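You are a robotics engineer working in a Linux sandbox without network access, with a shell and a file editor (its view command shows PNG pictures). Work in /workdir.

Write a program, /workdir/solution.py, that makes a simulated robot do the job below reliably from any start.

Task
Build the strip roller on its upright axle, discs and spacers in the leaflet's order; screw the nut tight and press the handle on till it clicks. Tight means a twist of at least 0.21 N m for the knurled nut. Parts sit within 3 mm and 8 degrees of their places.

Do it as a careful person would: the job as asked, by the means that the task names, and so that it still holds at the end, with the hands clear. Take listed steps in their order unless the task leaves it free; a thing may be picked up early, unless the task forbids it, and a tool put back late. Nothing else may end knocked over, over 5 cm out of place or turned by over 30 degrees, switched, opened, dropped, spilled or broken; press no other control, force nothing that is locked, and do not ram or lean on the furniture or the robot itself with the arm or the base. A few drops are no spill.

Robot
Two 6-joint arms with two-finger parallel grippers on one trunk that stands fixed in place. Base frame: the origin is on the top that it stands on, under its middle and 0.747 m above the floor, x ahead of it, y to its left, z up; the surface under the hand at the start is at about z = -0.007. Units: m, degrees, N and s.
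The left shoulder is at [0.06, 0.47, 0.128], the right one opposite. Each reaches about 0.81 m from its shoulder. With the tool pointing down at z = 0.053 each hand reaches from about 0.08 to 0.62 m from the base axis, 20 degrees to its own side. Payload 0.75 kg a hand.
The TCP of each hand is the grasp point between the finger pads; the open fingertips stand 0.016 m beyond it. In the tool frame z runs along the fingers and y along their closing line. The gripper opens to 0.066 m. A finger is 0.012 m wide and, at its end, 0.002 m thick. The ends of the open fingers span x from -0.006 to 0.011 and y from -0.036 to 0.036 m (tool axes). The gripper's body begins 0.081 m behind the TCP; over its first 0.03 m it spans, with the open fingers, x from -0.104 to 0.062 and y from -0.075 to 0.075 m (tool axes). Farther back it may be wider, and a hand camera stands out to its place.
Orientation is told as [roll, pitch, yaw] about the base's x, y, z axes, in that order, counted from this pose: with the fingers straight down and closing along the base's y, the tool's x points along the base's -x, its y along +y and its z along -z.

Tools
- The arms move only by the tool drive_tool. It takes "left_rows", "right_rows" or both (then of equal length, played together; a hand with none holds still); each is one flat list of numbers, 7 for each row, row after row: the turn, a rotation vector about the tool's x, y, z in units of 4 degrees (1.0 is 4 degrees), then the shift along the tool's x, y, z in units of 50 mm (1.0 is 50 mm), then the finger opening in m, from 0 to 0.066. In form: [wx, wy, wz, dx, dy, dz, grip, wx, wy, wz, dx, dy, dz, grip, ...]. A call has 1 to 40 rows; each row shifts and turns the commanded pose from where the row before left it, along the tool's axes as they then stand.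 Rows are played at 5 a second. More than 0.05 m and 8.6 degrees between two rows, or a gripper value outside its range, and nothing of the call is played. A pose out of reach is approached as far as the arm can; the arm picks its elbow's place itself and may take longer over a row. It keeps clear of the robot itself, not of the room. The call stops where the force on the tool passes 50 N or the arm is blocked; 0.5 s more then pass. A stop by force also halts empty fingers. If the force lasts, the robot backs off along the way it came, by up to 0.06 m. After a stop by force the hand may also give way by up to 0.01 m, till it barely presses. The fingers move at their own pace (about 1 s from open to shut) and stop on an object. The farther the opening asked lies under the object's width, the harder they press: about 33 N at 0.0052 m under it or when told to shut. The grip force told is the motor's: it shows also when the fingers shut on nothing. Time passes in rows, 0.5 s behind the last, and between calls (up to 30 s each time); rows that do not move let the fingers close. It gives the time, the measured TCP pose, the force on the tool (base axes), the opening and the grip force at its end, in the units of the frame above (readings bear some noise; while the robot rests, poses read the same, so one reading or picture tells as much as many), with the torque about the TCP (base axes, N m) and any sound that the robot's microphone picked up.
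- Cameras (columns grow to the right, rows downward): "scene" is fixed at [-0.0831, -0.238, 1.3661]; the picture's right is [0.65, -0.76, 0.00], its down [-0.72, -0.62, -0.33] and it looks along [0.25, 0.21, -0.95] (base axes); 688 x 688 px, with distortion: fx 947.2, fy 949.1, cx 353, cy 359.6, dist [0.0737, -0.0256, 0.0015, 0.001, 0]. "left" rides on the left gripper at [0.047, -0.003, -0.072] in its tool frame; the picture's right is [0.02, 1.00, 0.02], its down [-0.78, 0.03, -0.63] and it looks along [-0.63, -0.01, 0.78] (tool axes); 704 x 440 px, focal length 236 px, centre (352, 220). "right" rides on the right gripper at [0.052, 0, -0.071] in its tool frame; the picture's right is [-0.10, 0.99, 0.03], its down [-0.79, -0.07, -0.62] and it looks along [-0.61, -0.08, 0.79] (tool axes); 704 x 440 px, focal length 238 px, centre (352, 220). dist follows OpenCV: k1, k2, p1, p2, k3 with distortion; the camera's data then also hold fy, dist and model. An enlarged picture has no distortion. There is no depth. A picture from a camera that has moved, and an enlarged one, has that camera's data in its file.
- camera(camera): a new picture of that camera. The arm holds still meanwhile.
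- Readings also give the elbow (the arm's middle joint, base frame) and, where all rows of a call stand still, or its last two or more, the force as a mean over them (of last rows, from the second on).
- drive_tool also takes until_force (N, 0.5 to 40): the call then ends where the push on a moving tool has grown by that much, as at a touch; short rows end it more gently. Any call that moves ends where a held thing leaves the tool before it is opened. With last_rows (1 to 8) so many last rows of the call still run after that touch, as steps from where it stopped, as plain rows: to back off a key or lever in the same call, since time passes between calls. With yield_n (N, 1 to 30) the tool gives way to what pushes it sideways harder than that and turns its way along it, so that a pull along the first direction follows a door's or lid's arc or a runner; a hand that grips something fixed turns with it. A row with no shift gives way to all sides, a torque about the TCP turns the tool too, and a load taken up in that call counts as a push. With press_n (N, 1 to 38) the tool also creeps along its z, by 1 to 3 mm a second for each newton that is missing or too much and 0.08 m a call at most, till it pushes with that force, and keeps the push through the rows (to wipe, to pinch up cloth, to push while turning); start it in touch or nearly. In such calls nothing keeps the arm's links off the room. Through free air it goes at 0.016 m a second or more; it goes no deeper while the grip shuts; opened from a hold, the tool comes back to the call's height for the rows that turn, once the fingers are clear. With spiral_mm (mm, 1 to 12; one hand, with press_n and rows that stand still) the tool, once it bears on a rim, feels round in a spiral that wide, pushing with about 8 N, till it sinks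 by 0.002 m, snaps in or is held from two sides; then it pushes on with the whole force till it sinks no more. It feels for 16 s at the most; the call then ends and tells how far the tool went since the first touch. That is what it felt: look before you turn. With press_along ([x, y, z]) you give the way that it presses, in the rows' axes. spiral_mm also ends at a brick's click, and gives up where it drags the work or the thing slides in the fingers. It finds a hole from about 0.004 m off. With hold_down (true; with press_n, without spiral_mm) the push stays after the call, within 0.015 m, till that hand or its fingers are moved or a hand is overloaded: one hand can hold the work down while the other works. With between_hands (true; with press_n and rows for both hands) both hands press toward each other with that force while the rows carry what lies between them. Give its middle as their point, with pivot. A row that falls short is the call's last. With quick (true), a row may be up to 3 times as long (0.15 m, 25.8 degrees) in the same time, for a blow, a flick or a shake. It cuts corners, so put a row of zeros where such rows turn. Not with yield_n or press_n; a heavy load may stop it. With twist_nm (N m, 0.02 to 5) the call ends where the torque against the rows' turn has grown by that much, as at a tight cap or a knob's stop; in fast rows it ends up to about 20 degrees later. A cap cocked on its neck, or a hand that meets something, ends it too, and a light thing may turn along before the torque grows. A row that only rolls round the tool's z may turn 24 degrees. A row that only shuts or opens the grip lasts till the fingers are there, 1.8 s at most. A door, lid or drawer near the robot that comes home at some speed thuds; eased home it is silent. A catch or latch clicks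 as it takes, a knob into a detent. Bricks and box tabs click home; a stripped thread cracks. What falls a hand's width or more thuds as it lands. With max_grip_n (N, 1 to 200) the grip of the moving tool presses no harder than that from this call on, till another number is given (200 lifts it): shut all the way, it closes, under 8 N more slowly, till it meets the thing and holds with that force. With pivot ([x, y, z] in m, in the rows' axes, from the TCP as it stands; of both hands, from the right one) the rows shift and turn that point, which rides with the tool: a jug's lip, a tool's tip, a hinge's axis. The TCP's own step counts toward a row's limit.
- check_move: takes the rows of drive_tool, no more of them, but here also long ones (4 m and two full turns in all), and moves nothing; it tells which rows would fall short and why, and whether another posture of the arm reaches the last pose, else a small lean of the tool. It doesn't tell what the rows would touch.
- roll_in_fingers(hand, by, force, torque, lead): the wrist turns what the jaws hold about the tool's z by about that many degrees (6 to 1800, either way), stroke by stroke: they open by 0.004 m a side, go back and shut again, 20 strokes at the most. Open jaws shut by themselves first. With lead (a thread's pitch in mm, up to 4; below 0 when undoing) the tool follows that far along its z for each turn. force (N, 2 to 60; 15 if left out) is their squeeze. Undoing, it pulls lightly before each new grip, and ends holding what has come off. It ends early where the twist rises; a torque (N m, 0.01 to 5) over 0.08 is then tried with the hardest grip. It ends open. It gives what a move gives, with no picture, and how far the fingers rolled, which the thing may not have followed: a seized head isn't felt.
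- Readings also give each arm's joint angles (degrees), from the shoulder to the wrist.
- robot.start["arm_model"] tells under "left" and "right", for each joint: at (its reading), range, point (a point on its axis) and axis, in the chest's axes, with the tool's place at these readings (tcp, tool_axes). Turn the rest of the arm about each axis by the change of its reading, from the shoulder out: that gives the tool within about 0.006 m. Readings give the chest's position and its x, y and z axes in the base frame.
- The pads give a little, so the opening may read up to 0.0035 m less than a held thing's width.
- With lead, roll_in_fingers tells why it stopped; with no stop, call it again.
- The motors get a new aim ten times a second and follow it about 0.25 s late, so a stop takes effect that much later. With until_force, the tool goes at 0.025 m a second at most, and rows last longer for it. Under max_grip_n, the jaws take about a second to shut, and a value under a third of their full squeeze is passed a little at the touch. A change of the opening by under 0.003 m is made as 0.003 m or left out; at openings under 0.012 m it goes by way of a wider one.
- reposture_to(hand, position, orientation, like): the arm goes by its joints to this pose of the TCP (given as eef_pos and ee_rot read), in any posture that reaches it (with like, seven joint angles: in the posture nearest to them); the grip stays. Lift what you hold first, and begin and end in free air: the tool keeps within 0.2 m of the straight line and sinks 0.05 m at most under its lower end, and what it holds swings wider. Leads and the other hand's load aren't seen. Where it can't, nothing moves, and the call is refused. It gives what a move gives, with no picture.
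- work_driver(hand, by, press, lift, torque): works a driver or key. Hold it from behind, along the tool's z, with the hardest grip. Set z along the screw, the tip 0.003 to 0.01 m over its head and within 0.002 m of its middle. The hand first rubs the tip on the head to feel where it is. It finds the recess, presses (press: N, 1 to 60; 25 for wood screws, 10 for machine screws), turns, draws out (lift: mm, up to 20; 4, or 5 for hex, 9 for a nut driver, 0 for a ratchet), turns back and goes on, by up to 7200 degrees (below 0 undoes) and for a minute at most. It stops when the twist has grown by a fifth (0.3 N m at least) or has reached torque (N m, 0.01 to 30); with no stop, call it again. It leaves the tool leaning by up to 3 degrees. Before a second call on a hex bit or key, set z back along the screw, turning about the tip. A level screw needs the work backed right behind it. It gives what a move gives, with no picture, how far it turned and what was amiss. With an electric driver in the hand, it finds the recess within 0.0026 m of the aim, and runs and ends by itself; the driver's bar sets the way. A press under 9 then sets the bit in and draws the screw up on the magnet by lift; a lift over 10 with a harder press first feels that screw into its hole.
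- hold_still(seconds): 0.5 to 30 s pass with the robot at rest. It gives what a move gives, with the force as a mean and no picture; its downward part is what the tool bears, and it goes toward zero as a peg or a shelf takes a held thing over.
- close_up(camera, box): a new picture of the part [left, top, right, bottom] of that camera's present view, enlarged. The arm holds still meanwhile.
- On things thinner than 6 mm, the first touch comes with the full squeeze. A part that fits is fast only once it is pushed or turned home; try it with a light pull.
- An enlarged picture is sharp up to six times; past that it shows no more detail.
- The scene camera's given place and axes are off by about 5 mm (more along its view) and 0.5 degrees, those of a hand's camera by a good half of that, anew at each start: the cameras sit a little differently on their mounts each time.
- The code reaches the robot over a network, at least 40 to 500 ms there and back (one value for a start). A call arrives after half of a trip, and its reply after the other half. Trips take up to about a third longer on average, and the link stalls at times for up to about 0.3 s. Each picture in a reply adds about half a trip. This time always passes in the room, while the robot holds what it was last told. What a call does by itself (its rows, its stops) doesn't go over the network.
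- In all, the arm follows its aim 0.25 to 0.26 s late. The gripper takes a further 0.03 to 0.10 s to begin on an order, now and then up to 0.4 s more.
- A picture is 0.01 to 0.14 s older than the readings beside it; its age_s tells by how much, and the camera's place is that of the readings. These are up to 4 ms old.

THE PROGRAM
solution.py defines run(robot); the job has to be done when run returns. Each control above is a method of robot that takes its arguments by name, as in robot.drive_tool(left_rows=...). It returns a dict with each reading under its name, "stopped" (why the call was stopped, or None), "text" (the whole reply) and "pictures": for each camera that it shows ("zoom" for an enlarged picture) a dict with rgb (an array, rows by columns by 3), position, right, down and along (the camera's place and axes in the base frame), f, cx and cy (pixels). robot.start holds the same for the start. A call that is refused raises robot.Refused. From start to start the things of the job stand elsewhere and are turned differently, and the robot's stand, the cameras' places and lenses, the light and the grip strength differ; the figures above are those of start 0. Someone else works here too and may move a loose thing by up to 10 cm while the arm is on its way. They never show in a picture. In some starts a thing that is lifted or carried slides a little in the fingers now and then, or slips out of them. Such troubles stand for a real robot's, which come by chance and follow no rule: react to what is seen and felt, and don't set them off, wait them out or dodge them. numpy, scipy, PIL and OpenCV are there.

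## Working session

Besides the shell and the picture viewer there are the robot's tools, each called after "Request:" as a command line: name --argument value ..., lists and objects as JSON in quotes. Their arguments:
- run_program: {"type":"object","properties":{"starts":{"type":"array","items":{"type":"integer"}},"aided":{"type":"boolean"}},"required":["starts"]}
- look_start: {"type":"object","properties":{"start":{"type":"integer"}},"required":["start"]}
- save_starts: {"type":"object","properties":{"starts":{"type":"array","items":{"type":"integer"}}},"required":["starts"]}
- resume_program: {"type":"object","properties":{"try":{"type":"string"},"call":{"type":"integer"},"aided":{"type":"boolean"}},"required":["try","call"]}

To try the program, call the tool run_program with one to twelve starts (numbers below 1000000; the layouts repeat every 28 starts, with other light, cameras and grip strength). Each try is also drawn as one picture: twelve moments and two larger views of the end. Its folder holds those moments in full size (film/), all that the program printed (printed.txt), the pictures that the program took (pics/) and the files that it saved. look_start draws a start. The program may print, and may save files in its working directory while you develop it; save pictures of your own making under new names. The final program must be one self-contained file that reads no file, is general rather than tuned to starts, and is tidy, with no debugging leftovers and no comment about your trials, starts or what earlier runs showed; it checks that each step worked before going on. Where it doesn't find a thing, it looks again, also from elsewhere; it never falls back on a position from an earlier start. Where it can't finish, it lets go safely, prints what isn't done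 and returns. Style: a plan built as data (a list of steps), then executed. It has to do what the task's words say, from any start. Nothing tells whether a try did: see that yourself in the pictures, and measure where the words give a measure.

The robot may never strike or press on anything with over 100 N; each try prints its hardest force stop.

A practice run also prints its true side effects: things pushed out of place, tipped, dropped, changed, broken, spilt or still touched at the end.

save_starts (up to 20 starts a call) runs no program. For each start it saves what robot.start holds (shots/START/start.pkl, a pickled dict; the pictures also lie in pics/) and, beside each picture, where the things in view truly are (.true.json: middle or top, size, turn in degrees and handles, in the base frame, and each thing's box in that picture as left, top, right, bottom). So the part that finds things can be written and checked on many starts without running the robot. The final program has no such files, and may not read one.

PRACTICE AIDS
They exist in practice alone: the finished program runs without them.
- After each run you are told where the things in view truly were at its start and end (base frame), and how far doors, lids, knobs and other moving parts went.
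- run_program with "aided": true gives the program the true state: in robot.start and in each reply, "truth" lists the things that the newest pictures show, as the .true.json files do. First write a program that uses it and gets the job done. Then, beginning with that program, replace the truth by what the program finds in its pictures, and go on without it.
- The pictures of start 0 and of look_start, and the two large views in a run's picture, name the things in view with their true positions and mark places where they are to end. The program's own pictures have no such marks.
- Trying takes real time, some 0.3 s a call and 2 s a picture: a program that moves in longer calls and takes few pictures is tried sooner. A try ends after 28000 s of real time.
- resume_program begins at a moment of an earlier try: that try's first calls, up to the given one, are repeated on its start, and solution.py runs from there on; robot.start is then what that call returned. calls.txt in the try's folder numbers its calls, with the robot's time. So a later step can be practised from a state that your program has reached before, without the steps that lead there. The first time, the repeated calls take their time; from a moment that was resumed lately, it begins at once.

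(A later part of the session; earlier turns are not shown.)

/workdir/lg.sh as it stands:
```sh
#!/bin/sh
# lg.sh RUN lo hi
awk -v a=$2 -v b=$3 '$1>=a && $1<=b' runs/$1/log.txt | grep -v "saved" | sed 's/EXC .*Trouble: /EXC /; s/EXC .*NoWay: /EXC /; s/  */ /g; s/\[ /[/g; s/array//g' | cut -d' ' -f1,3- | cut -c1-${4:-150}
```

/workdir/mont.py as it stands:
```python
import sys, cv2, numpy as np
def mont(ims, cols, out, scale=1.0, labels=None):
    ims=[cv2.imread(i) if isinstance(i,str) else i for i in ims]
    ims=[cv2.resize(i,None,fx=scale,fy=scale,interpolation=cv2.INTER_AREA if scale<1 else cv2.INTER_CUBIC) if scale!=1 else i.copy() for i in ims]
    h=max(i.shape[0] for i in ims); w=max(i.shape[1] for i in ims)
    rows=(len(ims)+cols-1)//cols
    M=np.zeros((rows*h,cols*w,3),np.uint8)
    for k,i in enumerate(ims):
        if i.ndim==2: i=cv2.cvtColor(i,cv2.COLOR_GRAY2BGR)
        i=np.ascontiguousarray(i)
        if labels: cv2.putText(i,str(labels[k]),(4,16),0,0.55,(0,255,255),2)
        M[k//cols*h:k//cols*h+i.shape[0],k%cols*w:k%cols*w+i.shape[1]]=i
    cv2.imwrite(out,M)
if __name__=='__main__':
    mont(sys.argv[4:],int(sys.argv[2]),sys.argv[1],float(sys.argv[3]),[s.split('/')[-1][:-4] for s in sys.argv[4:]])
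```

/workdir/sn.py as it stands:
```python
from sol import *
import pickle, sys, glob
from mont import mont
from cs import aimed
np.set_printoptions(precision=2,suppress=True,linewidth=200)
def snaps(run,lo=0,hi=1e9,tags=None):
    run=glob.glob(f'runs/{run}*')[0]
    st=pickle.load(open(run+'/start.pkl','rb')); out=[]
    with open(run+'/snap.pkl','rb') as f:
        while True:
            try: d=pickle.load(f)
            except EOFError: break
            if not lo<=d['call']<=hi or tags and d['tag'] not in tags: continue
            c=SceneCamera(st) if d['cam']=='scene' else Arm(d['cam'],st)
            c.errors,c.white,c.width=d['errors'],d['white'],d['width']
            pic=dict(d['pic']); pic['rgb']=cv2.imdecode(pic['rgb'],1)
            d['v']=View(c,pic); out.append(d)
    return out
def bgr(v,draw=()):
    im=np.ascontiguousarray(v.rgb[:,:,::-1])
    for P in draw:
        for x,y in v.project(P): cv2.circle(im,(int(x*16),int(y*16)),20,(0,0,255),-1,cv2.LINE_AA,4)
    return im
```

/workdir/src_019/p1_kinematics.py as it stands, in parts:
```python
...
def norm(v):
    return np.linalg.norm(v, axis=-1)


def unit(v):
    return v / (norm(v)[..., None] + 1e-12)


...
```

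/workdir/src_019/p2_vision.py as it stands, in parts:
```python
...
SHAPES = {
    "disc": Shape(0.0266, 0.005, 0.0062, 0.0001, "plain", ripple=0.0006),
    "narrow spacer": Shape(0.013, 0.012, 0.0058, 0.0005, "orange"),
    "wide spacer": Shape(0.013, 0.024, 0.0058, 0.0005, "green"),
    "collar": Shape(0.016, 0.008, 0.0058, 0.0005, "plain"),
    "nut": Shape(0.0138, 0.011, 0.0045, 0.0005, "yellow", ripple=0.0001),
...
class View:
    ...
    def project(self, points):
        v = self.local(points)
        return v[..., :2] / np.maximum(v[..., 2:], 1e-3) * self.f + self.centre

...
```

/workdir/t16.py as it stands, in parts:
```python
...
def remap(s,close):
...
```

View /workdir/v/a.png

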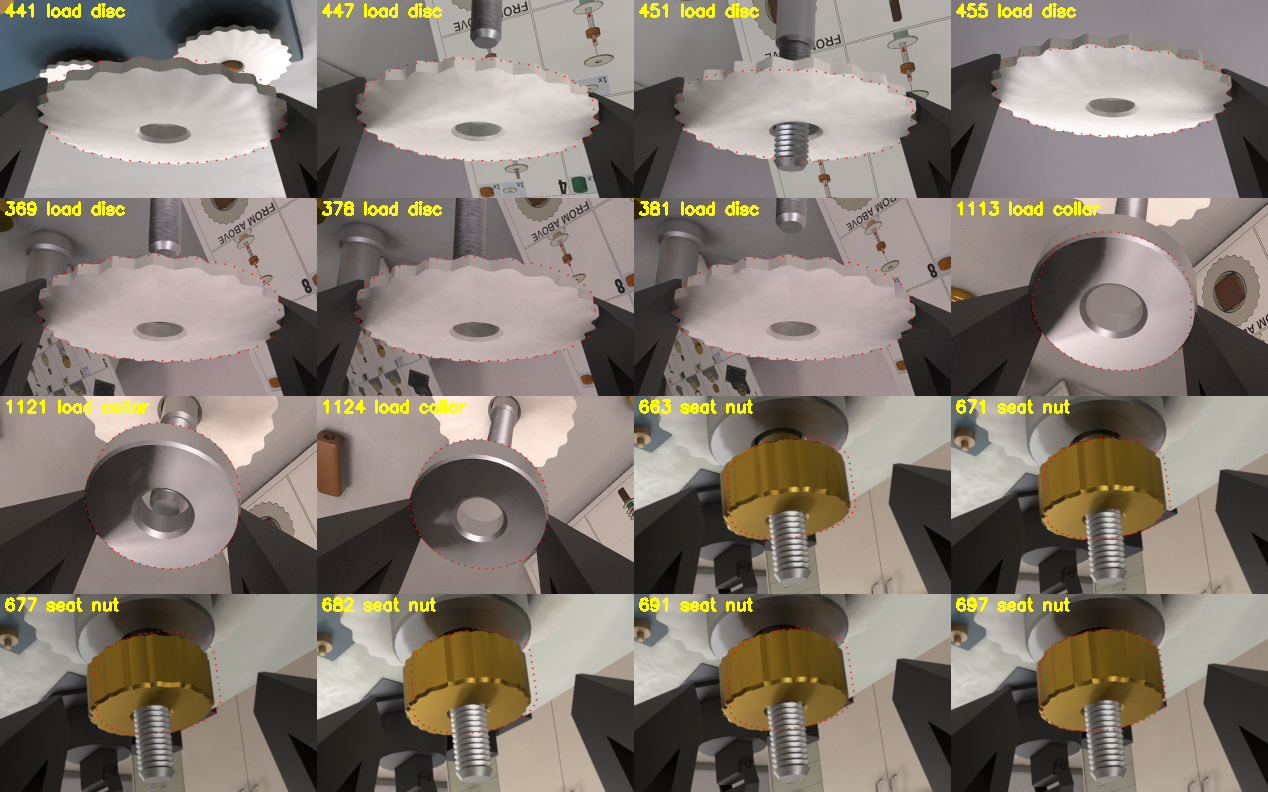

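```bash
cd /workdir && export OMP_NUM_THREADS=1; ./lg.sh 019_start65 468 500 110; ./lg.sh 019_start65 743 790 110; ./lg.sh 019_start66 327 356 110; cat > t34.py <<'E'
from sn import *
ims=[];L=[]
for s in (56,62,66):
    S=snaps(f'019_start{s}',tags=['place'])
    for kind in ('disc','collar','narrow spacer','wide spacer','nut'):
        D=[d for d in S if d['kind']==kind]; d=max(D,key=lambda d:unit(d['v'].c-d['p'])[2]/norm(d['v'].c-d['p']))
        v=d['v']; r=0.03 if kind=='disc' else 0.018
        g=np.dstack(np.meshgrid(np.linspace(-r,r,300),np.linspace(-r,r,300),SHAPES[kind].height/2))*d['scale']+d['p']
        ims.append(cv2.remap(v.rgb[...,::-1].copy(),v.project(g).astype(np.float32),None,cv2.INTER_LINEAR)); L.append('%.0f'%np.degrees(np.arcsin(unit(v.c-d['p'])[2])))
mont(ims,5,'v/a.png',1,L)
E
python3 t34.py
```

```text
468 lower [-1. 0.4 3.1] [5.7 9.7 4. ] [-0.2 -0.1 0.2 -0.5 0.4 0.1]
469 load [-0.1 -0. 0.1] [0. -0.2 -0. ] 0.98 24.7
470 lower 67.3 [0.3 0.6 3.8] [1.4 0. 3.6] [0.3 0.8 0.7 -0.2 -0.1 0.5]
474 seat [0.2 -0.1 -0.8] 0.88 0.0
474 pick disc [323.9 269.5 11. ] left 200.0 45.0 15.65
477 place [-0.8 0.2 -0.1] 0.89
481 place [-4. -1.3 -0.2] 0.91
481 at [-0.2 0.3 -0.9] [-7.9 1.2 3.2]
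481 EXC the fingers did not get around the disc
482 pick disc [319.1 268.4 10.6] left 230.0 45.0 16.5
484 place [4. 0.6 -0.1] 0.91
488 place [-3.4 -3.3 -0.2] 0.95
488 at [-0.4 0.2 -0.2] [1.3 -0.3 3.7]
488 EXC the fingers did not get around the disc
489 pick disc [319.8 265.6 10.3] left 260.0 40.0 16.11
491 place [3.8 3.3 0. ] 0.91
498 place [-0. -2.6 -0.3] 0.92
498 at [-1.1 0.4 0.1] [-2.3 -0.7 -6.1]
747 place [0.2 0.1 0. ] 0.9
747 bore -1 0.0
747 pick handle [323.6 -165.6 2.3] right 151.43 0.0 16.82
749 place [-2.5 1.2 -0.2] 0.83
753 place [-0.2 0.3 -0.1] 0.82
753 at [-0.7 -0. 0.5] [1. 1.9 3.6]
757 load [-0.3 -0.5 -0.2] [0. 1.6 0.1] 0.93 22.4
761 axle True 2 [0.2 0.1 0. ] [366.6 -46.6 251.1] [-0.1 -0.1]
763 load [-0. -0.1 -0.2] [0. 0.6 0.4] 0.9 22.4
765 lower [0.7 -1.2 9.3] [0.7 0.6 7.2] [0.4 1. 0.9 0.5 -0.3 0.6]
766 load [0.1 0.1 -0.2] [-0. -0.6 -0.3] 0.93 22.4
766 EXC the handle did not go over the axle's tip
769 load [2.8 0.1 -0.8] [-0. -2.7 -0.3] 0.99 22.4
773 axle True 2 [-0.4 0.1 0. ] [366.2 -46.4 251.1] [-0.1 -0.1]
775 load [0. 0. -0.] [0. -0.1 -0. ] 0.99 22.4
778 lower [0.1 -1. 1. ] [1.4 -0.2 3.5] [0.3 0.6 0.5 -0.3 -0.1 0.3]
779 load [0. 0. -0.2] [0. -0.4 -0. ] 0.99 22.4
780 lower -12.41 [-0.3 -0.8 2.3] [1.1 2.3 3.3] [-0.2 0.8 0.3 -0.1 0. 0. ]
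784 seat [0.1 -0.1 3.2] 1.0 1.22
787 press right [54.2 6.2 74.6 -0.4 58.7 0.1] [0.8 -0.6 1.2] [7.4 7.5 7.2]
788 drive_tool ['heard: snap']
788 push 8 [-0.1 -0.7 0.3] [-0.3 -0.2 0.1] [-4.1 -5.3 3. ] [-0.1 1.3 0.7 0.3 0.7 0.1]
327 seat [-0. -0. 0.2] 0.78 0.0
327 pick narrow spacer [343.2 -135.9 1.4] left 320.0 40.0 18.62
329 place [-0. 0.4 0.1] 1.0
341 place [-0. -0.2 -0.1] 1.0
341 at [4.1 2.7 -0. ] [-3.3 8.9 2.3]
341 EXC the fingers did not get around the narrow spacer
342 pick narrow spacer [343.2 -135.7 1.4] left 320.0 40.0 15.64
344 place [-0. -0.3 0.2] 1.0
349 place [0.1 -0. -0.2] 1.0
349 at [0.6 -0.1 -0.3] [0.7 -1. 4.1]
353 load [-0.1 -0. 0. ] [0. 0.5 -0. ] 0.98 26.0
```

View /workdir/v/a.png

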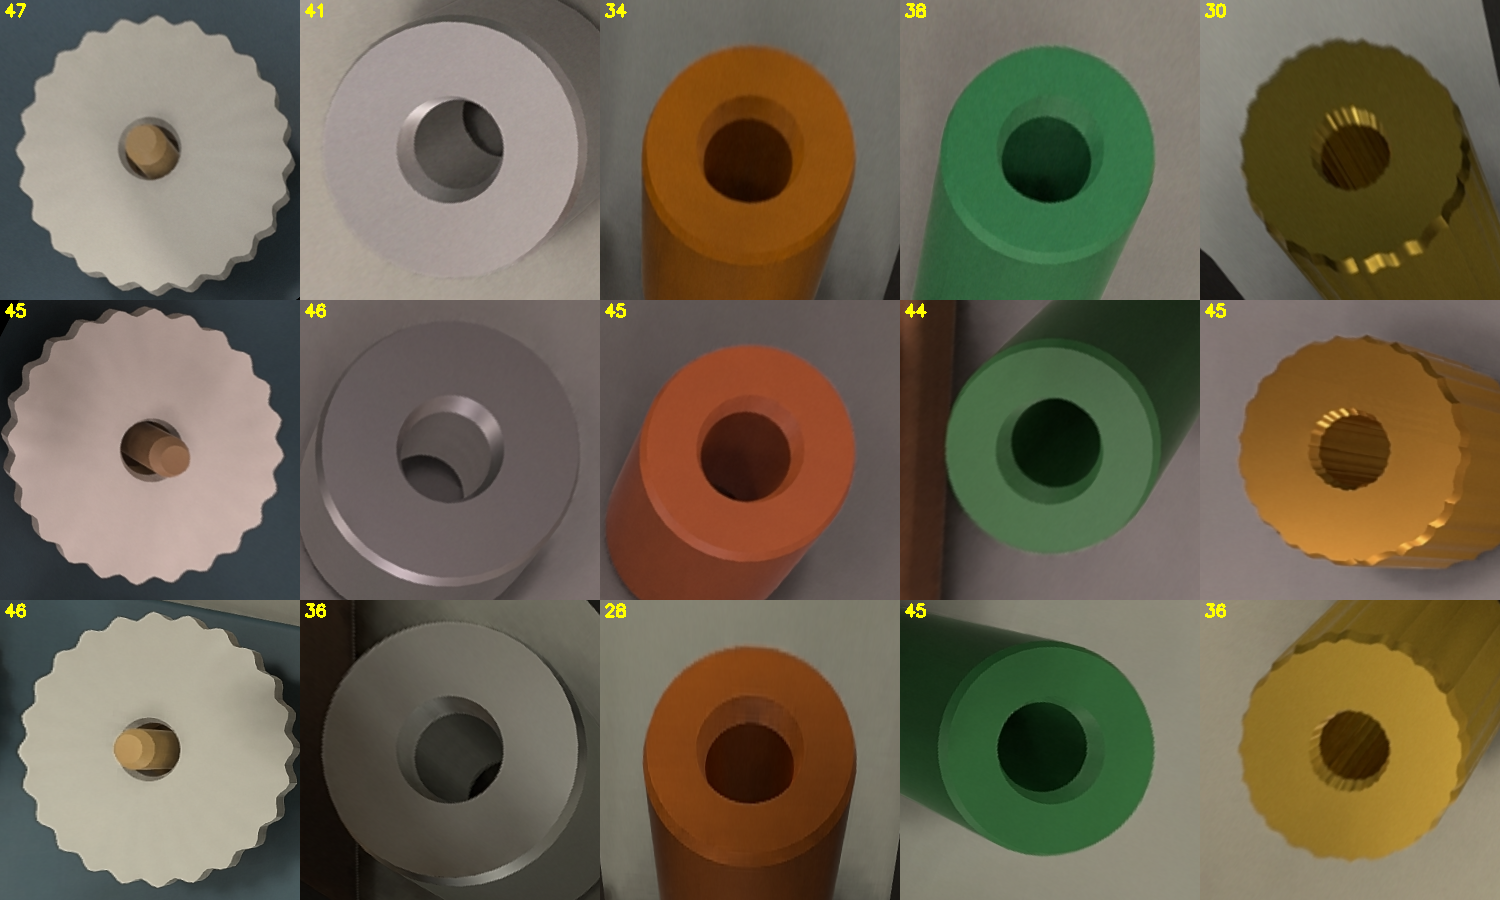

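```bash
cd /workdir && wc -l src/*.py
```

```text
   210 src/p1_kinematics.py
   386 src/p2_vision.py
   178 src/p3_map.py
   224 src/p4_room.py
   259 src/p5_motion.py
   180 src/p6_job.py
   295 src/p7_handling.py
   385 src/p8_assembly.py
  2117 total
```

```bash
cd /workdir && cat src/p1_kinematics.py src/p2_vision.py
```

```text
"""Builds the strip roller on its upright axle.

The arms' readings are off by millimetres and degrees, so the program first maps the table and
calibrates both arms against that map with their own cameras. It then reads the leaflet, writes
the job down as a list of steps, and carries them out, checking each one before the next.
"""
import contextlib
import itertools
import re
from dataclasses import dataclass, field
from functools import cached_property, lru_cache

import cv2
import numpy as np
from scipy import ndimage
from scipy.sparse.csgraph import dijkstra
from scipy.spatial import ConvexHull, cKDTree
from scipy.spatial.transform import Rotation

# ----------------------------------------------------------------------------- geometry

X, Y, Z = np.eye(3)
DOWN = FLIP = np.diag([-1.0, 1.0, -1.0])
DEG = np.pi / 180


class Trouble(Exception):
    """Something did not go as planned."""


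class NoWay(Trouble):
    """A hand cannot get to a place without touching something."""


def rot(vector):
    return Rotation.from_rotvec(vector).as_matrix()


def rotvec(matrix):
    return Rotation.from_matrix(matrix).as_rotvec()


def norm(v):
    return np.linalg.norm(v, axis=-1)


def unit(v):
    return v / (norm(v)[..., None] + 1e-12)


def wrap(angle, period=2 * np.pi):
    return (angle + period / 2) % period - period / 2


def angle_between(a, b):
    return np.arctan2(norm(np.cross(a, b)), np.sum(a * b, axis=-1))


def swing(a, b):
    """The shortest rotation that takes direction a to direction b."""
    return rot(unit(np.cross(a, b) + 1e-9 * X) * angle_between(a, b))


def about(axis, angle):
    """Rotations about the coordinate axis 0, 1 or 2, for any array of angles."""
    i, j = (axis + 1) % 3, (axis + 2) % 3
    m = np.zeros(np.shape(angle) + (3, 3))
    m[..., axis, axis] = 1
    m[..., i, i] = m[..., j, j] = np.cos(angle)
    m[..., j, i] = np.sin(angle)
    m[..., i, j] = -m[..., j, i]
    return m


def attitude(yaw, lean):
    """Tool axes with a level closing line and the fingers leaning toward the heading yaw."""
    return about(2, yaw) @ about(1, -np.asarray(lean)) @ DOWN


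def heading(angle):
    return np.stack([np.cos(angle), np.sin(angle), np.zeros(np.shape(angle))], axis=-1)


def bearing_of(v):
    return np.arctan2(v[1], v[0])


def circle(radius, z=0.0, count=48):
    return heading(np.linspace(0, 2 * np.pi, count, endpoint=False)) * radius + z * Z


def lattice(low, high, step):
    """Points that fill a box, at most step apart, as an array with one axis for each direction."""
    axes = [np.linspace(a, b, int(np.ceil((b - a) / step - 1e-6)) + 1) for a, b in zip(low, high)]
    return np.stack(np.meshgrid(*axes, indexing="ij"), axis=-1)


def box_points(low, high, step):
    return lattice(low, high, step).reshape(-1, len(low))


def apply(R, v):
    return (R @ np.asarray(v)[..., None])[..., 0]


# ----------------------------------------------------------------------------- the arms

UPPER_ARM = np.array([0.05955, 0.0, 0.3])
FOREARM = 0.3
HAND = 0.19975
OPEN = 0.066
TIP = np.array([0.0, 0.0, 0.016])
JOINTS = [0, 1, 3, 4, 5, 6]


class Arm:
    """One arm's true kinematics, and how its readings differ from them."""

    def __init__(self, name, start):
        model = start["arm_model"][name]
        self.name, self.white, self.width = name, np.ones(3), OPEN
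        self.shoulder = np.add(model["point"][1], np.round(start["chest position"], 3))
        self.side = np.sign(self.shoulder[1])
        mirror = model["axis"][0][2]
        self.limits = np.sort(np.radians(model["range"])[JOINTS].T * [mirror, 1, 1, mirror, 1, mirror], axis=0)
        p, R = self.read_pose(start)
        c, C = picture_pose(start["pictures"][name])
        self.mount = R.T @ (c - p), R.T @ C
        # The errors: joint offsets, shift and tilt of the base, turn and shift of the camera on its mount.
        self.spread = np.r_[np.radians([1.5, 1, 1, 4, 3, 4]), 0.006, 0.006, 0.002, [0.5 * DEG] * 2,
                            [0.3 * DEG] * 3, [0.003] * 3]
        self.prior, self.errors = np.zeros((2, len(self.spread)))

    def read_pose(self, reply):
        R = Rotation.from_euler("xyz", reply[self.name + "_ee_rot"], degrees=True).as_matrix()
        return np.array(reply[self.name + "_eef_pos"]), R @ DOWN

    def links(self, q):
        """Elbow, wrist, TCP and tool axes for joint angles of any leading shape."""
        q = np.moveaxis(np.asarray(q), -1, 0)
        waist = about(2, q[0])
        fore = waist @ about(1, q[1] + q[2])
        elbow = self.shoulder + waist @ about(1, q[1]) @ UPPER_ARM
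        wrist = elbow + FOREARM * fore[..., 2]
        R = fore @ about(2, q[3]) @ about(1, q[4]) @ about(2, q[5])
        return elbow, wrist, wrist + HAND * R[..., 2], R

    def forward(self, q):
        return self.links(q)[2:]

    def inverse(self, p, R):
        """Elbow-up joint angles; those of a stretched arm where the pose is out of reach."""
        w = p - HAND * R[..., 2] - self.shoulder
        upper, kink = norm(UPPER_ARM), np.arctan2(UPPER_ARM[0], UPPER_ARM[2])
        bend = np.arccos(np.clip((norm(w) ** 2 - upper ** 2 - FOREARM ** 2) / (2 * upper * FOREARM), -1, 1))
        waist = np.arctan2(w[..., 1], w[..., 0])
        lift = np.arctan2(norm(w[..., :2]), w[..., 2])
        lift = lift - np.arctan2(FOREARM * np.sin(bend), upper + FOREARM * np.cos(bend))
        W = np.swapaxes(about(2, waist) @ about(1, lift + bend), -1, -2) @ R
        return np.stack([waist, lift - kink, bend + kink,
                         np.arctan2(W[..., 1, 2], W[..., 0, 2]),
                         np.arccos(np.clip(W[..., 2, 2], -1, 1)),
                         np.arctan2(W[..., 2, 1], -W[..., 2, 0])], axis=-1)

    def joints_at(self, reading):
        """The true joint angles at a pose read as position and rotation vector."""
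        tilt = rot(np.r_[self.errors[9:11], 0])
        p = (reading[..., :3] - self.shoulder) @ tilt.T + self.shoulder + self.errors[6:9]
        return self.inverse(p, tilt @ rot(reading[..., 3:])) + self.errors[:6]

    def as_read(self, q):
        """The pose that is read at true joint angles."""
        tilt = rot(np.r_[self.errors[9:11], 0])
        p, R = self.forward(q - self.errors[:6])
        return (p - self.shoulder - self.errors[6:9]) @ tilt + self.shoulder, tilt.T @ R

    def true_mount(self):
        turn = rot(self.errors[-6:-3])
        return TIP + turn @ (self.mount[0] + self.errors[-3:] - TIP), turn @ self.mount[1]

    def camera_pose(self, reading):
        (p, R), (c, C) = self.forward(self.joints_at(reading)), self.true_mount()
        return p + R @ c, R @ C

    def reading_of(self, picture):
        c, C = picture_pose(picture)
        R = C @ self.mount[1].T
        return np.r_[c - R @ self.mount[0], rotvec(R)]


class SceneCamera:
    """The fixed camera, with the same interface as an arm that carries one."""

    def __init__(self, start):
        self.name, self.white, self.width = "scene", np.ones(3), None
        self.given = picture_pose(start["pictures"]["scene"])
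        self.spread = np.r_[[0.5 * DEG] * 3, [0.006] * 3]
        self.prior, self.errors = np.zeros((2, len(self.spread)))

    def camera_pose(self, _reading):
        return self.given[0] + self.errors[3:], rot(self.errors[:3]) @ self.given[1]

    def reading_of(self, _picture):
        return np.zeros(6)


def picture_pose(picture):
    axes = np.array([picture["right"], picture["down"], picture["along"]], float).T
    return np.array(picture["position"], float), rot(rotvec(axes))


# ----------------------------------------------------------------------------- the kit
# Nominal sizes; the whole kit is larger or smaller by one factor, which is measured.


@dataclass(frozen=True)
class Shape:
    """A part with a bore along its z axis, centred on its middle."""
    radius: float
    height: float
    bore: float
    chamfer: float
    colour: str
    ripple: float = 0.0
    square: bool = False

    @property
    def weights(self):
        """How much brightness and the two colour tones count toward its edges."""
        return np.array([1.0 if self.colour == "plain" else 0.25, 1.0, 1.0], np.float32)

    @cached_property
    def hull(self):
        half, rings = self.height / 2, []
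        for inset, z in ((self.chamfer, half), (0, half - self.chamfer)):
            ring = circle(self.radius - inset)
            if self.square:
                ring = circle(0.4 * self.radius - inset) @ about(2, 0.01)
                ring += np.sign(ring) * 0.6 * self.radius
            rings += [ring + z * Z, ring - z * Z]
        return np.vstack(rings)

    @cached_property
    def surface(self):
        rim, half = self.hull[96:144:2] * [1, 1, 0], self.height / 2
        return np.vstack([rim + z * Z for z in lattice([-half], [half], 0.008)] + [rim[::2] / 2 + half * Z])


SHAPES = {
    "disc": Shape(0.0266, 0.005, 0.0062, 0.0001, "plain", ripple=0.0006),
    "narrow spacer": Shape(0.013, 0.012, 0.0058, 0.0005, "orange"),
    "wide spacer": Shape(0.013, 0.024, 0.0058, 0.0005, "green"),
    "collar": Shape(0.016, 0.008, 0.0058, 0.0005, "plain"),
    "nut": Shape(0.0138, 0.011, 0.0045, 0.0005, "yellow", ripple=0.0001),
    "handle": Shape(0.012, 0.0627, 0.005, 0.0018, "brown", ripple=0.0002, square=True),
}
PEG_SEAT = 0.018

# ----------------------------------------------------------------------------- pictures

# A wedge that holds one finger, in tool axes, with y counted from the finger's inner face.
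FINGER_WEDGE = np.array([[-0.003, -0.001, 0.017], [0.009, -0.001, 0.017], [-0.003, 0.004, 0.017],
                         [0.009, 0.004, 0.017], [-0.024, -0.002, -0.066], [0.032, -0.001, -0.066],
                         [-0.024, 0.04, -0.066], [0.024, 0.025, -0.05]])
TONES = np.array([[1 / 3, 1, 0.5], [1 / 3, -1, 0.5], [1 / 3, 0, -1]], np.float32)


class View:
    """A picture, and where its camera stood according to the present calibration."""

    def __init__(self, carrier, picture):
        self.carrier, self.picture, self.key = carrier, picture, object()
        self.reading = carrier.reading_of(picture)
        self.rgb = np.asarray(picture["rgb"])
        self.f = picture["f"]
        self.centre = np.array([picture["cx"], picture["cy"]]) - 0.5
        self.size = np.array(self.rgb.shape[1::-1])
        self.width = carrier.width
        self.update()

    def update(self):
        self.c, self.C = self.carrier.camera_pose(self.reading)
        return self

    @property
    def tool(self):
        return self.carrier.forward(self.carrier.joints_at(self.reading))

    def local(self, points):
        return (points - self.c) @ self.C

    def project(self, points):
        v = self.local(points)
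        return v[..., :2] / np.maximum(v[..., 2:], 1e-3) * self.f + self.centre

    def rays(self, pixels):
        v = (np.asarray(pixels) - self.centre) / self.f
        return unit(np.concatenate([v, np.ones_like(v[..., :1])], axis=-1) @ self.C.T)

    def on_plane(self, pixels, z):
        d = self.rays(pixels)
        return self.c + d * (z - self.c[2]) / np.minimum(d[..., 2:], -1e-3)

    def shows(self, pixels, margin=0):
        return np.all((pixels >= margin) & (pixels <= self.size - 1 - margin), axis=-1)

    @cached_property
    def fingers(self):
        """The pixels that the hand's own fingers cover."""
        mask = np.zeros(self.rgb.shape[:2], np.uint8)
        for side in (-1, 1) if self.width is not None else ():
            p, R = self.tool
            corners = (FINGER_WEDGE + self.width / 2 * Y) * [1, side, 1] @ R.T + p
            cv2.fillConvexPoly(mask, cv2.convexHull(self.update().project(corners).astype(np.int32)), 1)
        return mask > 0

    def sees(self, points):
        """Whether points lie in the picture and not behind a finger."""
        pixels = self.project(points)
        seen = self.shows(pixels, 2)
        if self.width is None:
            return seen
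        p, R = self.tool
        u = (pixels * seen[..., None]).astype(int)
        return seen & ~(self.fingers[u[..., 1], u[..., 0]] & (np.abs((points - p) @ R[:, 1]) > self.width / 2 + 0.004))

    def pixel_size(self, point):
        return max(self.local(point)[2], 1e-3) / self.f

    @property
    @lru_cache(maxsize=6)
    def tones(self):
        """White-balanced log brightness, red against green, and yellow against blue."""
        image = cv2.GaussianBlur(self.rgb.astype(np.float32), (0, 0), 0.7) / self.carrier.white
        return np.log(image + 10).astype(np.float32) @ TONES

    def sample(self, pixels):
        grid = np.asarray(pixels, np.float32).reshape(-1, pixels.shape[-2], 2)
        values = cv2.remap(self.tones, grid, None, cv2.INTER_LINEAR, borderMode=cv2.BORDER_REPLICATE)
        return values.reshape(pixels.shape[:-1] + (3,))


def white_of(views):
    """The colour that a camera gives the grey table top."""
    grid = box_points([0.1, -0.4, 0], [0.55, 0.4, 0], 0.015)
    colours = []
    for view in views:
        u = view.project(grid[view.sees(grid)]).astype(int)
        colours.append(cv2.blur(view.rgb, (5, 5))[u[:, 1], u[:, 0]] + 1.0)
    colours = np.vstack(colours)
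    level = colours.mean(axis=1)
    return np.median((colours / level[:, None])[level > 0.6 * np.percentile(level, 85)], axis=0)


def colour_mask(tones, colour):
    red, yellow = tones[..., 1], tones[..., 2]
    strength, hue = np.hypot(red, yellow), np.degrees(np.arctan2(yellow, red))
    if colour == "plain":
        return strength < 0.22
    if colour == "green":
        return (strength > 0.3) & (red < -0.25) & (yellow > 0.35 * red)
    return (strength > 0.3) & (hue > 15) & (hue < 105)


def blobs(view, colour):
    """Connected patches of one colour family, each as an array of pixels."""
    labels, _ = ndimage.label(colour_mask(view.tones, colour))
    for index, where in enumerate(ndimage.find_objects(labels), 1):
        rows, columns = np.nonzero(labels[where] == index)
        if len(rows) >= 6:
            yield np.c_[columns + where[1].start, rows + where[0].start].astype(float)


# ----------------------------------------------------------------------------- fitting edges

def outline(view, points, count):
    """Evenly spaced points on the outline of a convex body, with outward picture normals."""
    pixels = view.project(points)
    order = cv2.convexHull(pixels.astype(np.float32), returnPoints=False)[:, 0]
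    order = np.r_[order, order[0]]
    steps = np.diff(pixels[order], axis=0)
    along = np.r_[0, np.cumsum(norm(steps) + 1e-9)]
    at = (np.arange(count) + 0.5) / count * along[-1]
    k = np.searchsorted(along, at) - 1
    share = ((at - along[k]) / (along[k + 1] - along[k]))[:, None]
    return (points[order[k]] * (1 - share) + points[order[k + 1]] * share,
            unit(steps[k][:, ::-1] * [1, -1]))


def segment(view, a, b, count):
    """Points along a straight edge, with their picture normals."""
    points = np.linspace(a, b, count)
    return points, unit((view.project(points + 1e-3 * (b - a)) - view.project(points))[:, ::-1] * [1, -1])


def find_edges(view, pixels, normals, reach, weights):
    """The most likely edge within reach pixels across each sample, and how far it can be trusted (0 to 1)."""
    step = max(0.25, reach / 40)
    half, lag = int(np.ceil(reach / step)), int(np.ceil(1.0 / step))
    offsets = np.arange(-half - lag, half + lag + 1) * step
    line = pixels[:, None] + offsets[None, :, None] * normals[:, None]
    tones = sum(view.sample(line + k * normals[:, None, ::-1] * [1, -1]) for k in (-1, 0, 1)) / 3
    rows, offsets = np.arange(len(pixels)), offsets[lag + 1:-lag - 1]

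    def peak(values, preference):
        strength = norm((values[:, 2 * lag:] - values[:, :-2 * lag]) * weights)
        before, at, after = strength[:, :-2], strength[:, 1:-1], strength[:, 2:]
        peaks = at * (at >= before) * (at >= after)
        k = np.argmax(peaks * preference, axis=1)
        nudge = np.clip(0.5 * (after - before) / np.maximum(2 * at - before - after, 1e-6), -1, 1)
        return k, offsets[k] + step * nudge[rows, k], peaks[rows, k]

    k, offset, strength = peak(tones, np.exp(-(offsets / reach) ** 2))
    # On a log scale a blurred edge seems shifted to its dark side, so it is placed on a linear one.
    linear = np.exp((tones - tones[rows, k + lag + 1, None]) @ np.linalg.inv(TONES)) @ TONES
    offset = peak(linear, 1 / (1 + ((offsets - offset[:, None]) / (2 * lag * step)) ** 4))[1]
    found = pixels + offset[:, None] * normals
    return found, np.clip(strength / 0.05 - 0.5, 0, 1) * view.shows(found, 2)


def fit_edges(views, model, spread, reach, weights=1.0, ripple=0.0):
    """Adjusts a few parameters from zero till the model's edges lie on the pictures' edges.

    model(view, x) gives a function from parameters to sample points, and the samples' normals.
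    Returns the parameters and the share of the samples in view that found their edge.
    """
    spread = np.asarray(spread, float)
    x, support = np.zeros(len(spread)), 0.0
    for span in np.maximum(np.geomspace(reach, 0.0005, 4), 0.0005 + 2.5 * ripple).repeat(2):
        rows, gaps, trust, tolerance, shown = [], [], [], [], 0
        for view in views:
            place, normals = model(view, x)
            points = place(x)
            pixels, size = view.project(points), view.pixel_size(points.mean(axis=0))
            found, good = find_edges(view, pixels, normals, max(span / size, 2.0), weights)
            moves = [view.project(place(x + 0.01 * d)) - pixels for d in np.diag(spread)]
            rows.append(100 * np.sum(np.array(moves) * normals, axis=2).T)
            gaps.append(np.sum((found - pixels) * normals, axis=1))
            seen = view.sees(points)
            trust.append(good * seen)
            tolerance.append(np.full(len(good), max(0.4 * span / size, 0.6)))
            shown += seen.sum()
        J, gap, trust, tolerance = np.vstack(rows), *map(np.concatenate, (gaps, trust, tolerance))
        step = np.zeros(len(x))
        for _ in range(6):
            w = trust / (tolerance ** 2 + (gap - J @ step) ** 2)
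            step = np.linalg.solve(J.T * w @ J + np.eye(len(x)), J.T @ (w * gap) - x / spread)
        x = x + step * spread
        support = np.sum(trust * (np.abs(gap - J @ step) < 1.5 * tolerance)) / max(shown, 0.6 * len(gap))
    return x, support


def fit_part(views, kind, scale, p, R, reach, shifts=np.eye(3) * 0.02, turns=()):
    """Fits a part's outline, free to shift along and turn about the given vectors."""
    shape = SHAPES[kind]
    shifts, turns = np.reshape(shifts, (-1, 3)), np.reshape(turns, (-1, 3))

    def pose(x):
        return p + x[:len(shifts)] @ shifts, rot(x[len(shifts):] @ turns) @ R

    def model(view, x):
        c, C = pose(x)
        points, normals = outline(view, scale * shape.hull @ C.T + c, 101)
        body = (points - c) @ C

        def place(y):
            c, C = pose(y)
            return body @ C.T + c
        return place, normals

    x, support = fit_edges(views, model, np.ones(len(shifts) + len(turns)), reach, shape.weights, shape.ripple)
    return *pose(x), support


def seek_part(views, kind, scale, places, turns, count=1):
    """Tries a part's outline in all turns at all places; gives the best poses with their scores."""
    shape, middle, scores = SHAPES[kind], places.mean(axis=0), np.zeros((len(turns), len(places)))
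    for (k, R), view in itertools.product(enumerate(turns), views):
        points, normals = outline(view, scale * shape.hull @ R.T + middle, 40)
        pixels, step = view.project(points - middle + places[:, None]), normals * 0.0016 / view.pixel_size(middle)
        inner, outer = view.sample(pixels - step), view.sample(pixels + step)
        edge = np.tanh(norm((inner - outer) * shape.weights) / 0.15) * view.shows(pixels)
        scores[k] += np.mean(edge * colour_mask(inner, shape.colour), axis=1) / len(views)
    return [(places[scores[k].argmax()], turns[k], scores[k].max()) for k in np.argsort(-scores.max(axis=1))[:count]]


# ----------------------------------------------------------------------------- finding parts

TABLE_LOW, TABLE_HIGH = np.array([-0.06, -0.55]), np.array([0.72, 0.68])


def on_table(point):
    return np.all((point[..., :2] > TABLE_LOW) & (point[..., :2] < TABLE_HIGH), axis=-1)


def ring_candidates(view, wanted):
    """Places where two concentric circles show, for each wanted (kind, scale, top height)."""
    cell = 0.001
    xs, ys = (np.arange(a, b, cell, dtype=np.float32) for a, b in zip(TABLE_LOW, TABLE_HIGH))
    coarse = view.shows(view.project(np.dstack(np.meshgrid(xs[::10], ys[::10], 0.0, indexing="ij"))))
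    if coarse.sum() < 20:
        return
    xs, ys = (v[10 * k.min():10 * k.max() + 10] for v, k in zip((xs, ys), np.nonzero(coarse)))
    pixels = view.project(np.dstack(np.meshgrid(xs, ys, 0.0, indexing="ij")))
    image = cv2.GaussianBlur(view.sample(pixels)[..., 0], (0, 0), 0.6)
    gx, gy = np.gradient(image)
    weight = view.shows(pixels, 2) / (gx ** 2 + gy ** 2 + 0.012 ** 2)
    for kind, scale, top in wanted:
        shape = SHAPES[kind]
        grow = scale * view.c[2] / (view.c[2] - top) / cell
        half = int(shape.radius * grow) + 4
        i, j = np.mgrid[-half:half + 1, -half:half + 1]
        bands = [np.exp(-0.5 * ((np.hypot(i, j) - r * grow) / 0.7) ** 2) for r in (shape.radius, shape.bore)]
        kernel = sum(b / b.sum() for b in bands) / 2 * np.exp(2j * np.arctan2(j, i))
        score = (cv2.filter2D((gx ** 2 - gy ** 2) * weight, -1, kernel.real)
                 + cv2.filter2D(2 * gx * gy * weight, -1, kernel.imag))
        for a, b in np.argwhere((score > 0.42) & (score == cv2.dilate(score, np.ones((21, 21))))):
            yield kind, scale, view.on_plane(pixels[a, b], top) - scale * shape.height / 2 * Z, score[a, b]


def yellowness(tones):
    """0 for red, 1 for yellow, whatever the brightness."""
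    red, blue = np.exp(tones[..., 1]), np.exp(tones[..., 1] / 2 - tones[..., 2])
    return (1 - blue) / np.maximum(red - blue, 1e-3)


def face_tones(view, kind, scale, p, R=np.eye(3)):
    shape = SHAPES[kind]
    ring = circle((shape.radius + shape.bore) / 2, shape.height / 2, 24)
    return view.sample(view.project(scale * ring @ R.T + p))


def has_colour(view, kind, scale, p, R=np.eye(3)):
    """Whether the part's top face is evenly of its colour, and its bore stands out from it."""
    shape = SHAPES[kind]
    face = face_tones(view, kind, scale, p, R)
    middle = np.median(face, axis=0)
    inside = np.vstack([circle(k * shape.bore, shape.height / 2, 12) for k in (0.3, 0.7)])
    bore = view.sample(view.project(scale * inside @ R.T + p))
    uneven, contrast = (np.percentile(norm(t - middle), 75) for t in (face, bore))
    uneven -= 0.2 * norm(middle[1:])  # blur bleeds a strong colour into what is around it
    return colour_mask(face, shape.colour).mean() > 0.8 and uneven < 0.15 and contrast > max(0.06, 1.5 * uneven)


def align_to_blobs(view, marks, doubt):
    """Pairs known coloured places with patches in a picture whose camera may be turned by doubt.

    marks holds (point, colour, area in square metres); the result maps their indices to rays.
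    """
    seen = [(colour, b) for colour in ("orange", "green") for b in blobs(view, colour)]
    if len(seen) < 2 or len(marks) < 2:
        return {}
    rays = view.rays([b.mean(axis=0) for _, b in seen])
    solid = np.array([len(b) for _, b in seen]) * (rays @ view.C[:, 2]) ** 3 / view.f ** 2
    offsets = np.array([m[0] for m in marks]) - view.c
    aims = unit(offsets)
    ratio = solid * (norm(offsets) ** 2 / [m[2] for m in marks])[:, None]
    alike = np.array([[(m[1] == "green") == (c == "green") for c, _ in seen] for m in marks])
    alike &= (ratio > 0.35) & (ratio < 2.2) & (aims @ rays.T > np.cos(3 * doubt))
    best, best_score = {}, 0.0
    for (i, a), (j, b) in itertools.combinations(np.argwhere(alike), 2):
        apart = norm(aims[i] - aims[j])
        if apart < 0.1 or abs(apart - norm(rays[a] - rays[b])) > 0.03:
            continue
        turn = Rotation.align_vectors(rays[[a, b]], aims[[i, j]])[0]
        miss = np.where(alike, norm(turn.apply(aims)[:, None] - rays), 1.0)
        score = np.exp(-(miss.min(axis=1) / 0.025) ** 2).sum() - 0.2 * (turn.magnitude() / doubt) ** 2
        if score > best_score:
            best = {k: rays[row.argmin()] for k, row in enumerate(miss) if row.min() < 0.03}
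            best_score = score
    return best


# The straight pieces of a fingertip's outline, as (x, z) on the plane of its inner face.
FINGER_OUTLINE = np.array([[[-0.0015, 0.016], [0.0075, 0.016]],
                           [[-0.00215, 0.015], [-0.0055, -0.007]],
                           [[0.0099, 0.012], [0.0156, -0.007]]])


def camera_shift(arm, views):
    """How far the hand's camera sits from its given place, judged by the open fingertips."""
    view = View(arm, dict(views[0].picture, rgb=np.mean([v.rgb for v in views], axis=0)))
    view.c, view.C = arm.mount
    edges = [np.insert(piece, 1, side * OPEN / 2, axis=1) for side in (-1, 1) for piece in FINGER_OUTLINE]
    points, normals = map(np.vstack, zip(*(segment(view, a, b, 16) for a, b in edges)))
    inward = np.repeat(np.tile([-Z, X, -X], (2, 1)), 16, axis=0) * 0.0015
    shifts = lattice([-0.012, -0.02, -0.012], [0.012, 0.02, 0.012], 0.001) * [1, 0.5, 1]

    def contrast(shift):
        outside, inside = (view.sample(view.project(points + k * inward - shift[..., None, :])) for k in (-1, 1))
        return np.minimum(outside - inside, 0.6)[..., 0].sum(axis=-1)

    rough = shifts.reshape(-1, 3)[np.argmax([contrast(layer) for layer in shifts])]
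    fine, support = fit_edges([view], lambda *_: (lambda x: points - rough - x, normals), [0.003] * 3, 0.001)
    return rough + fine, support
```

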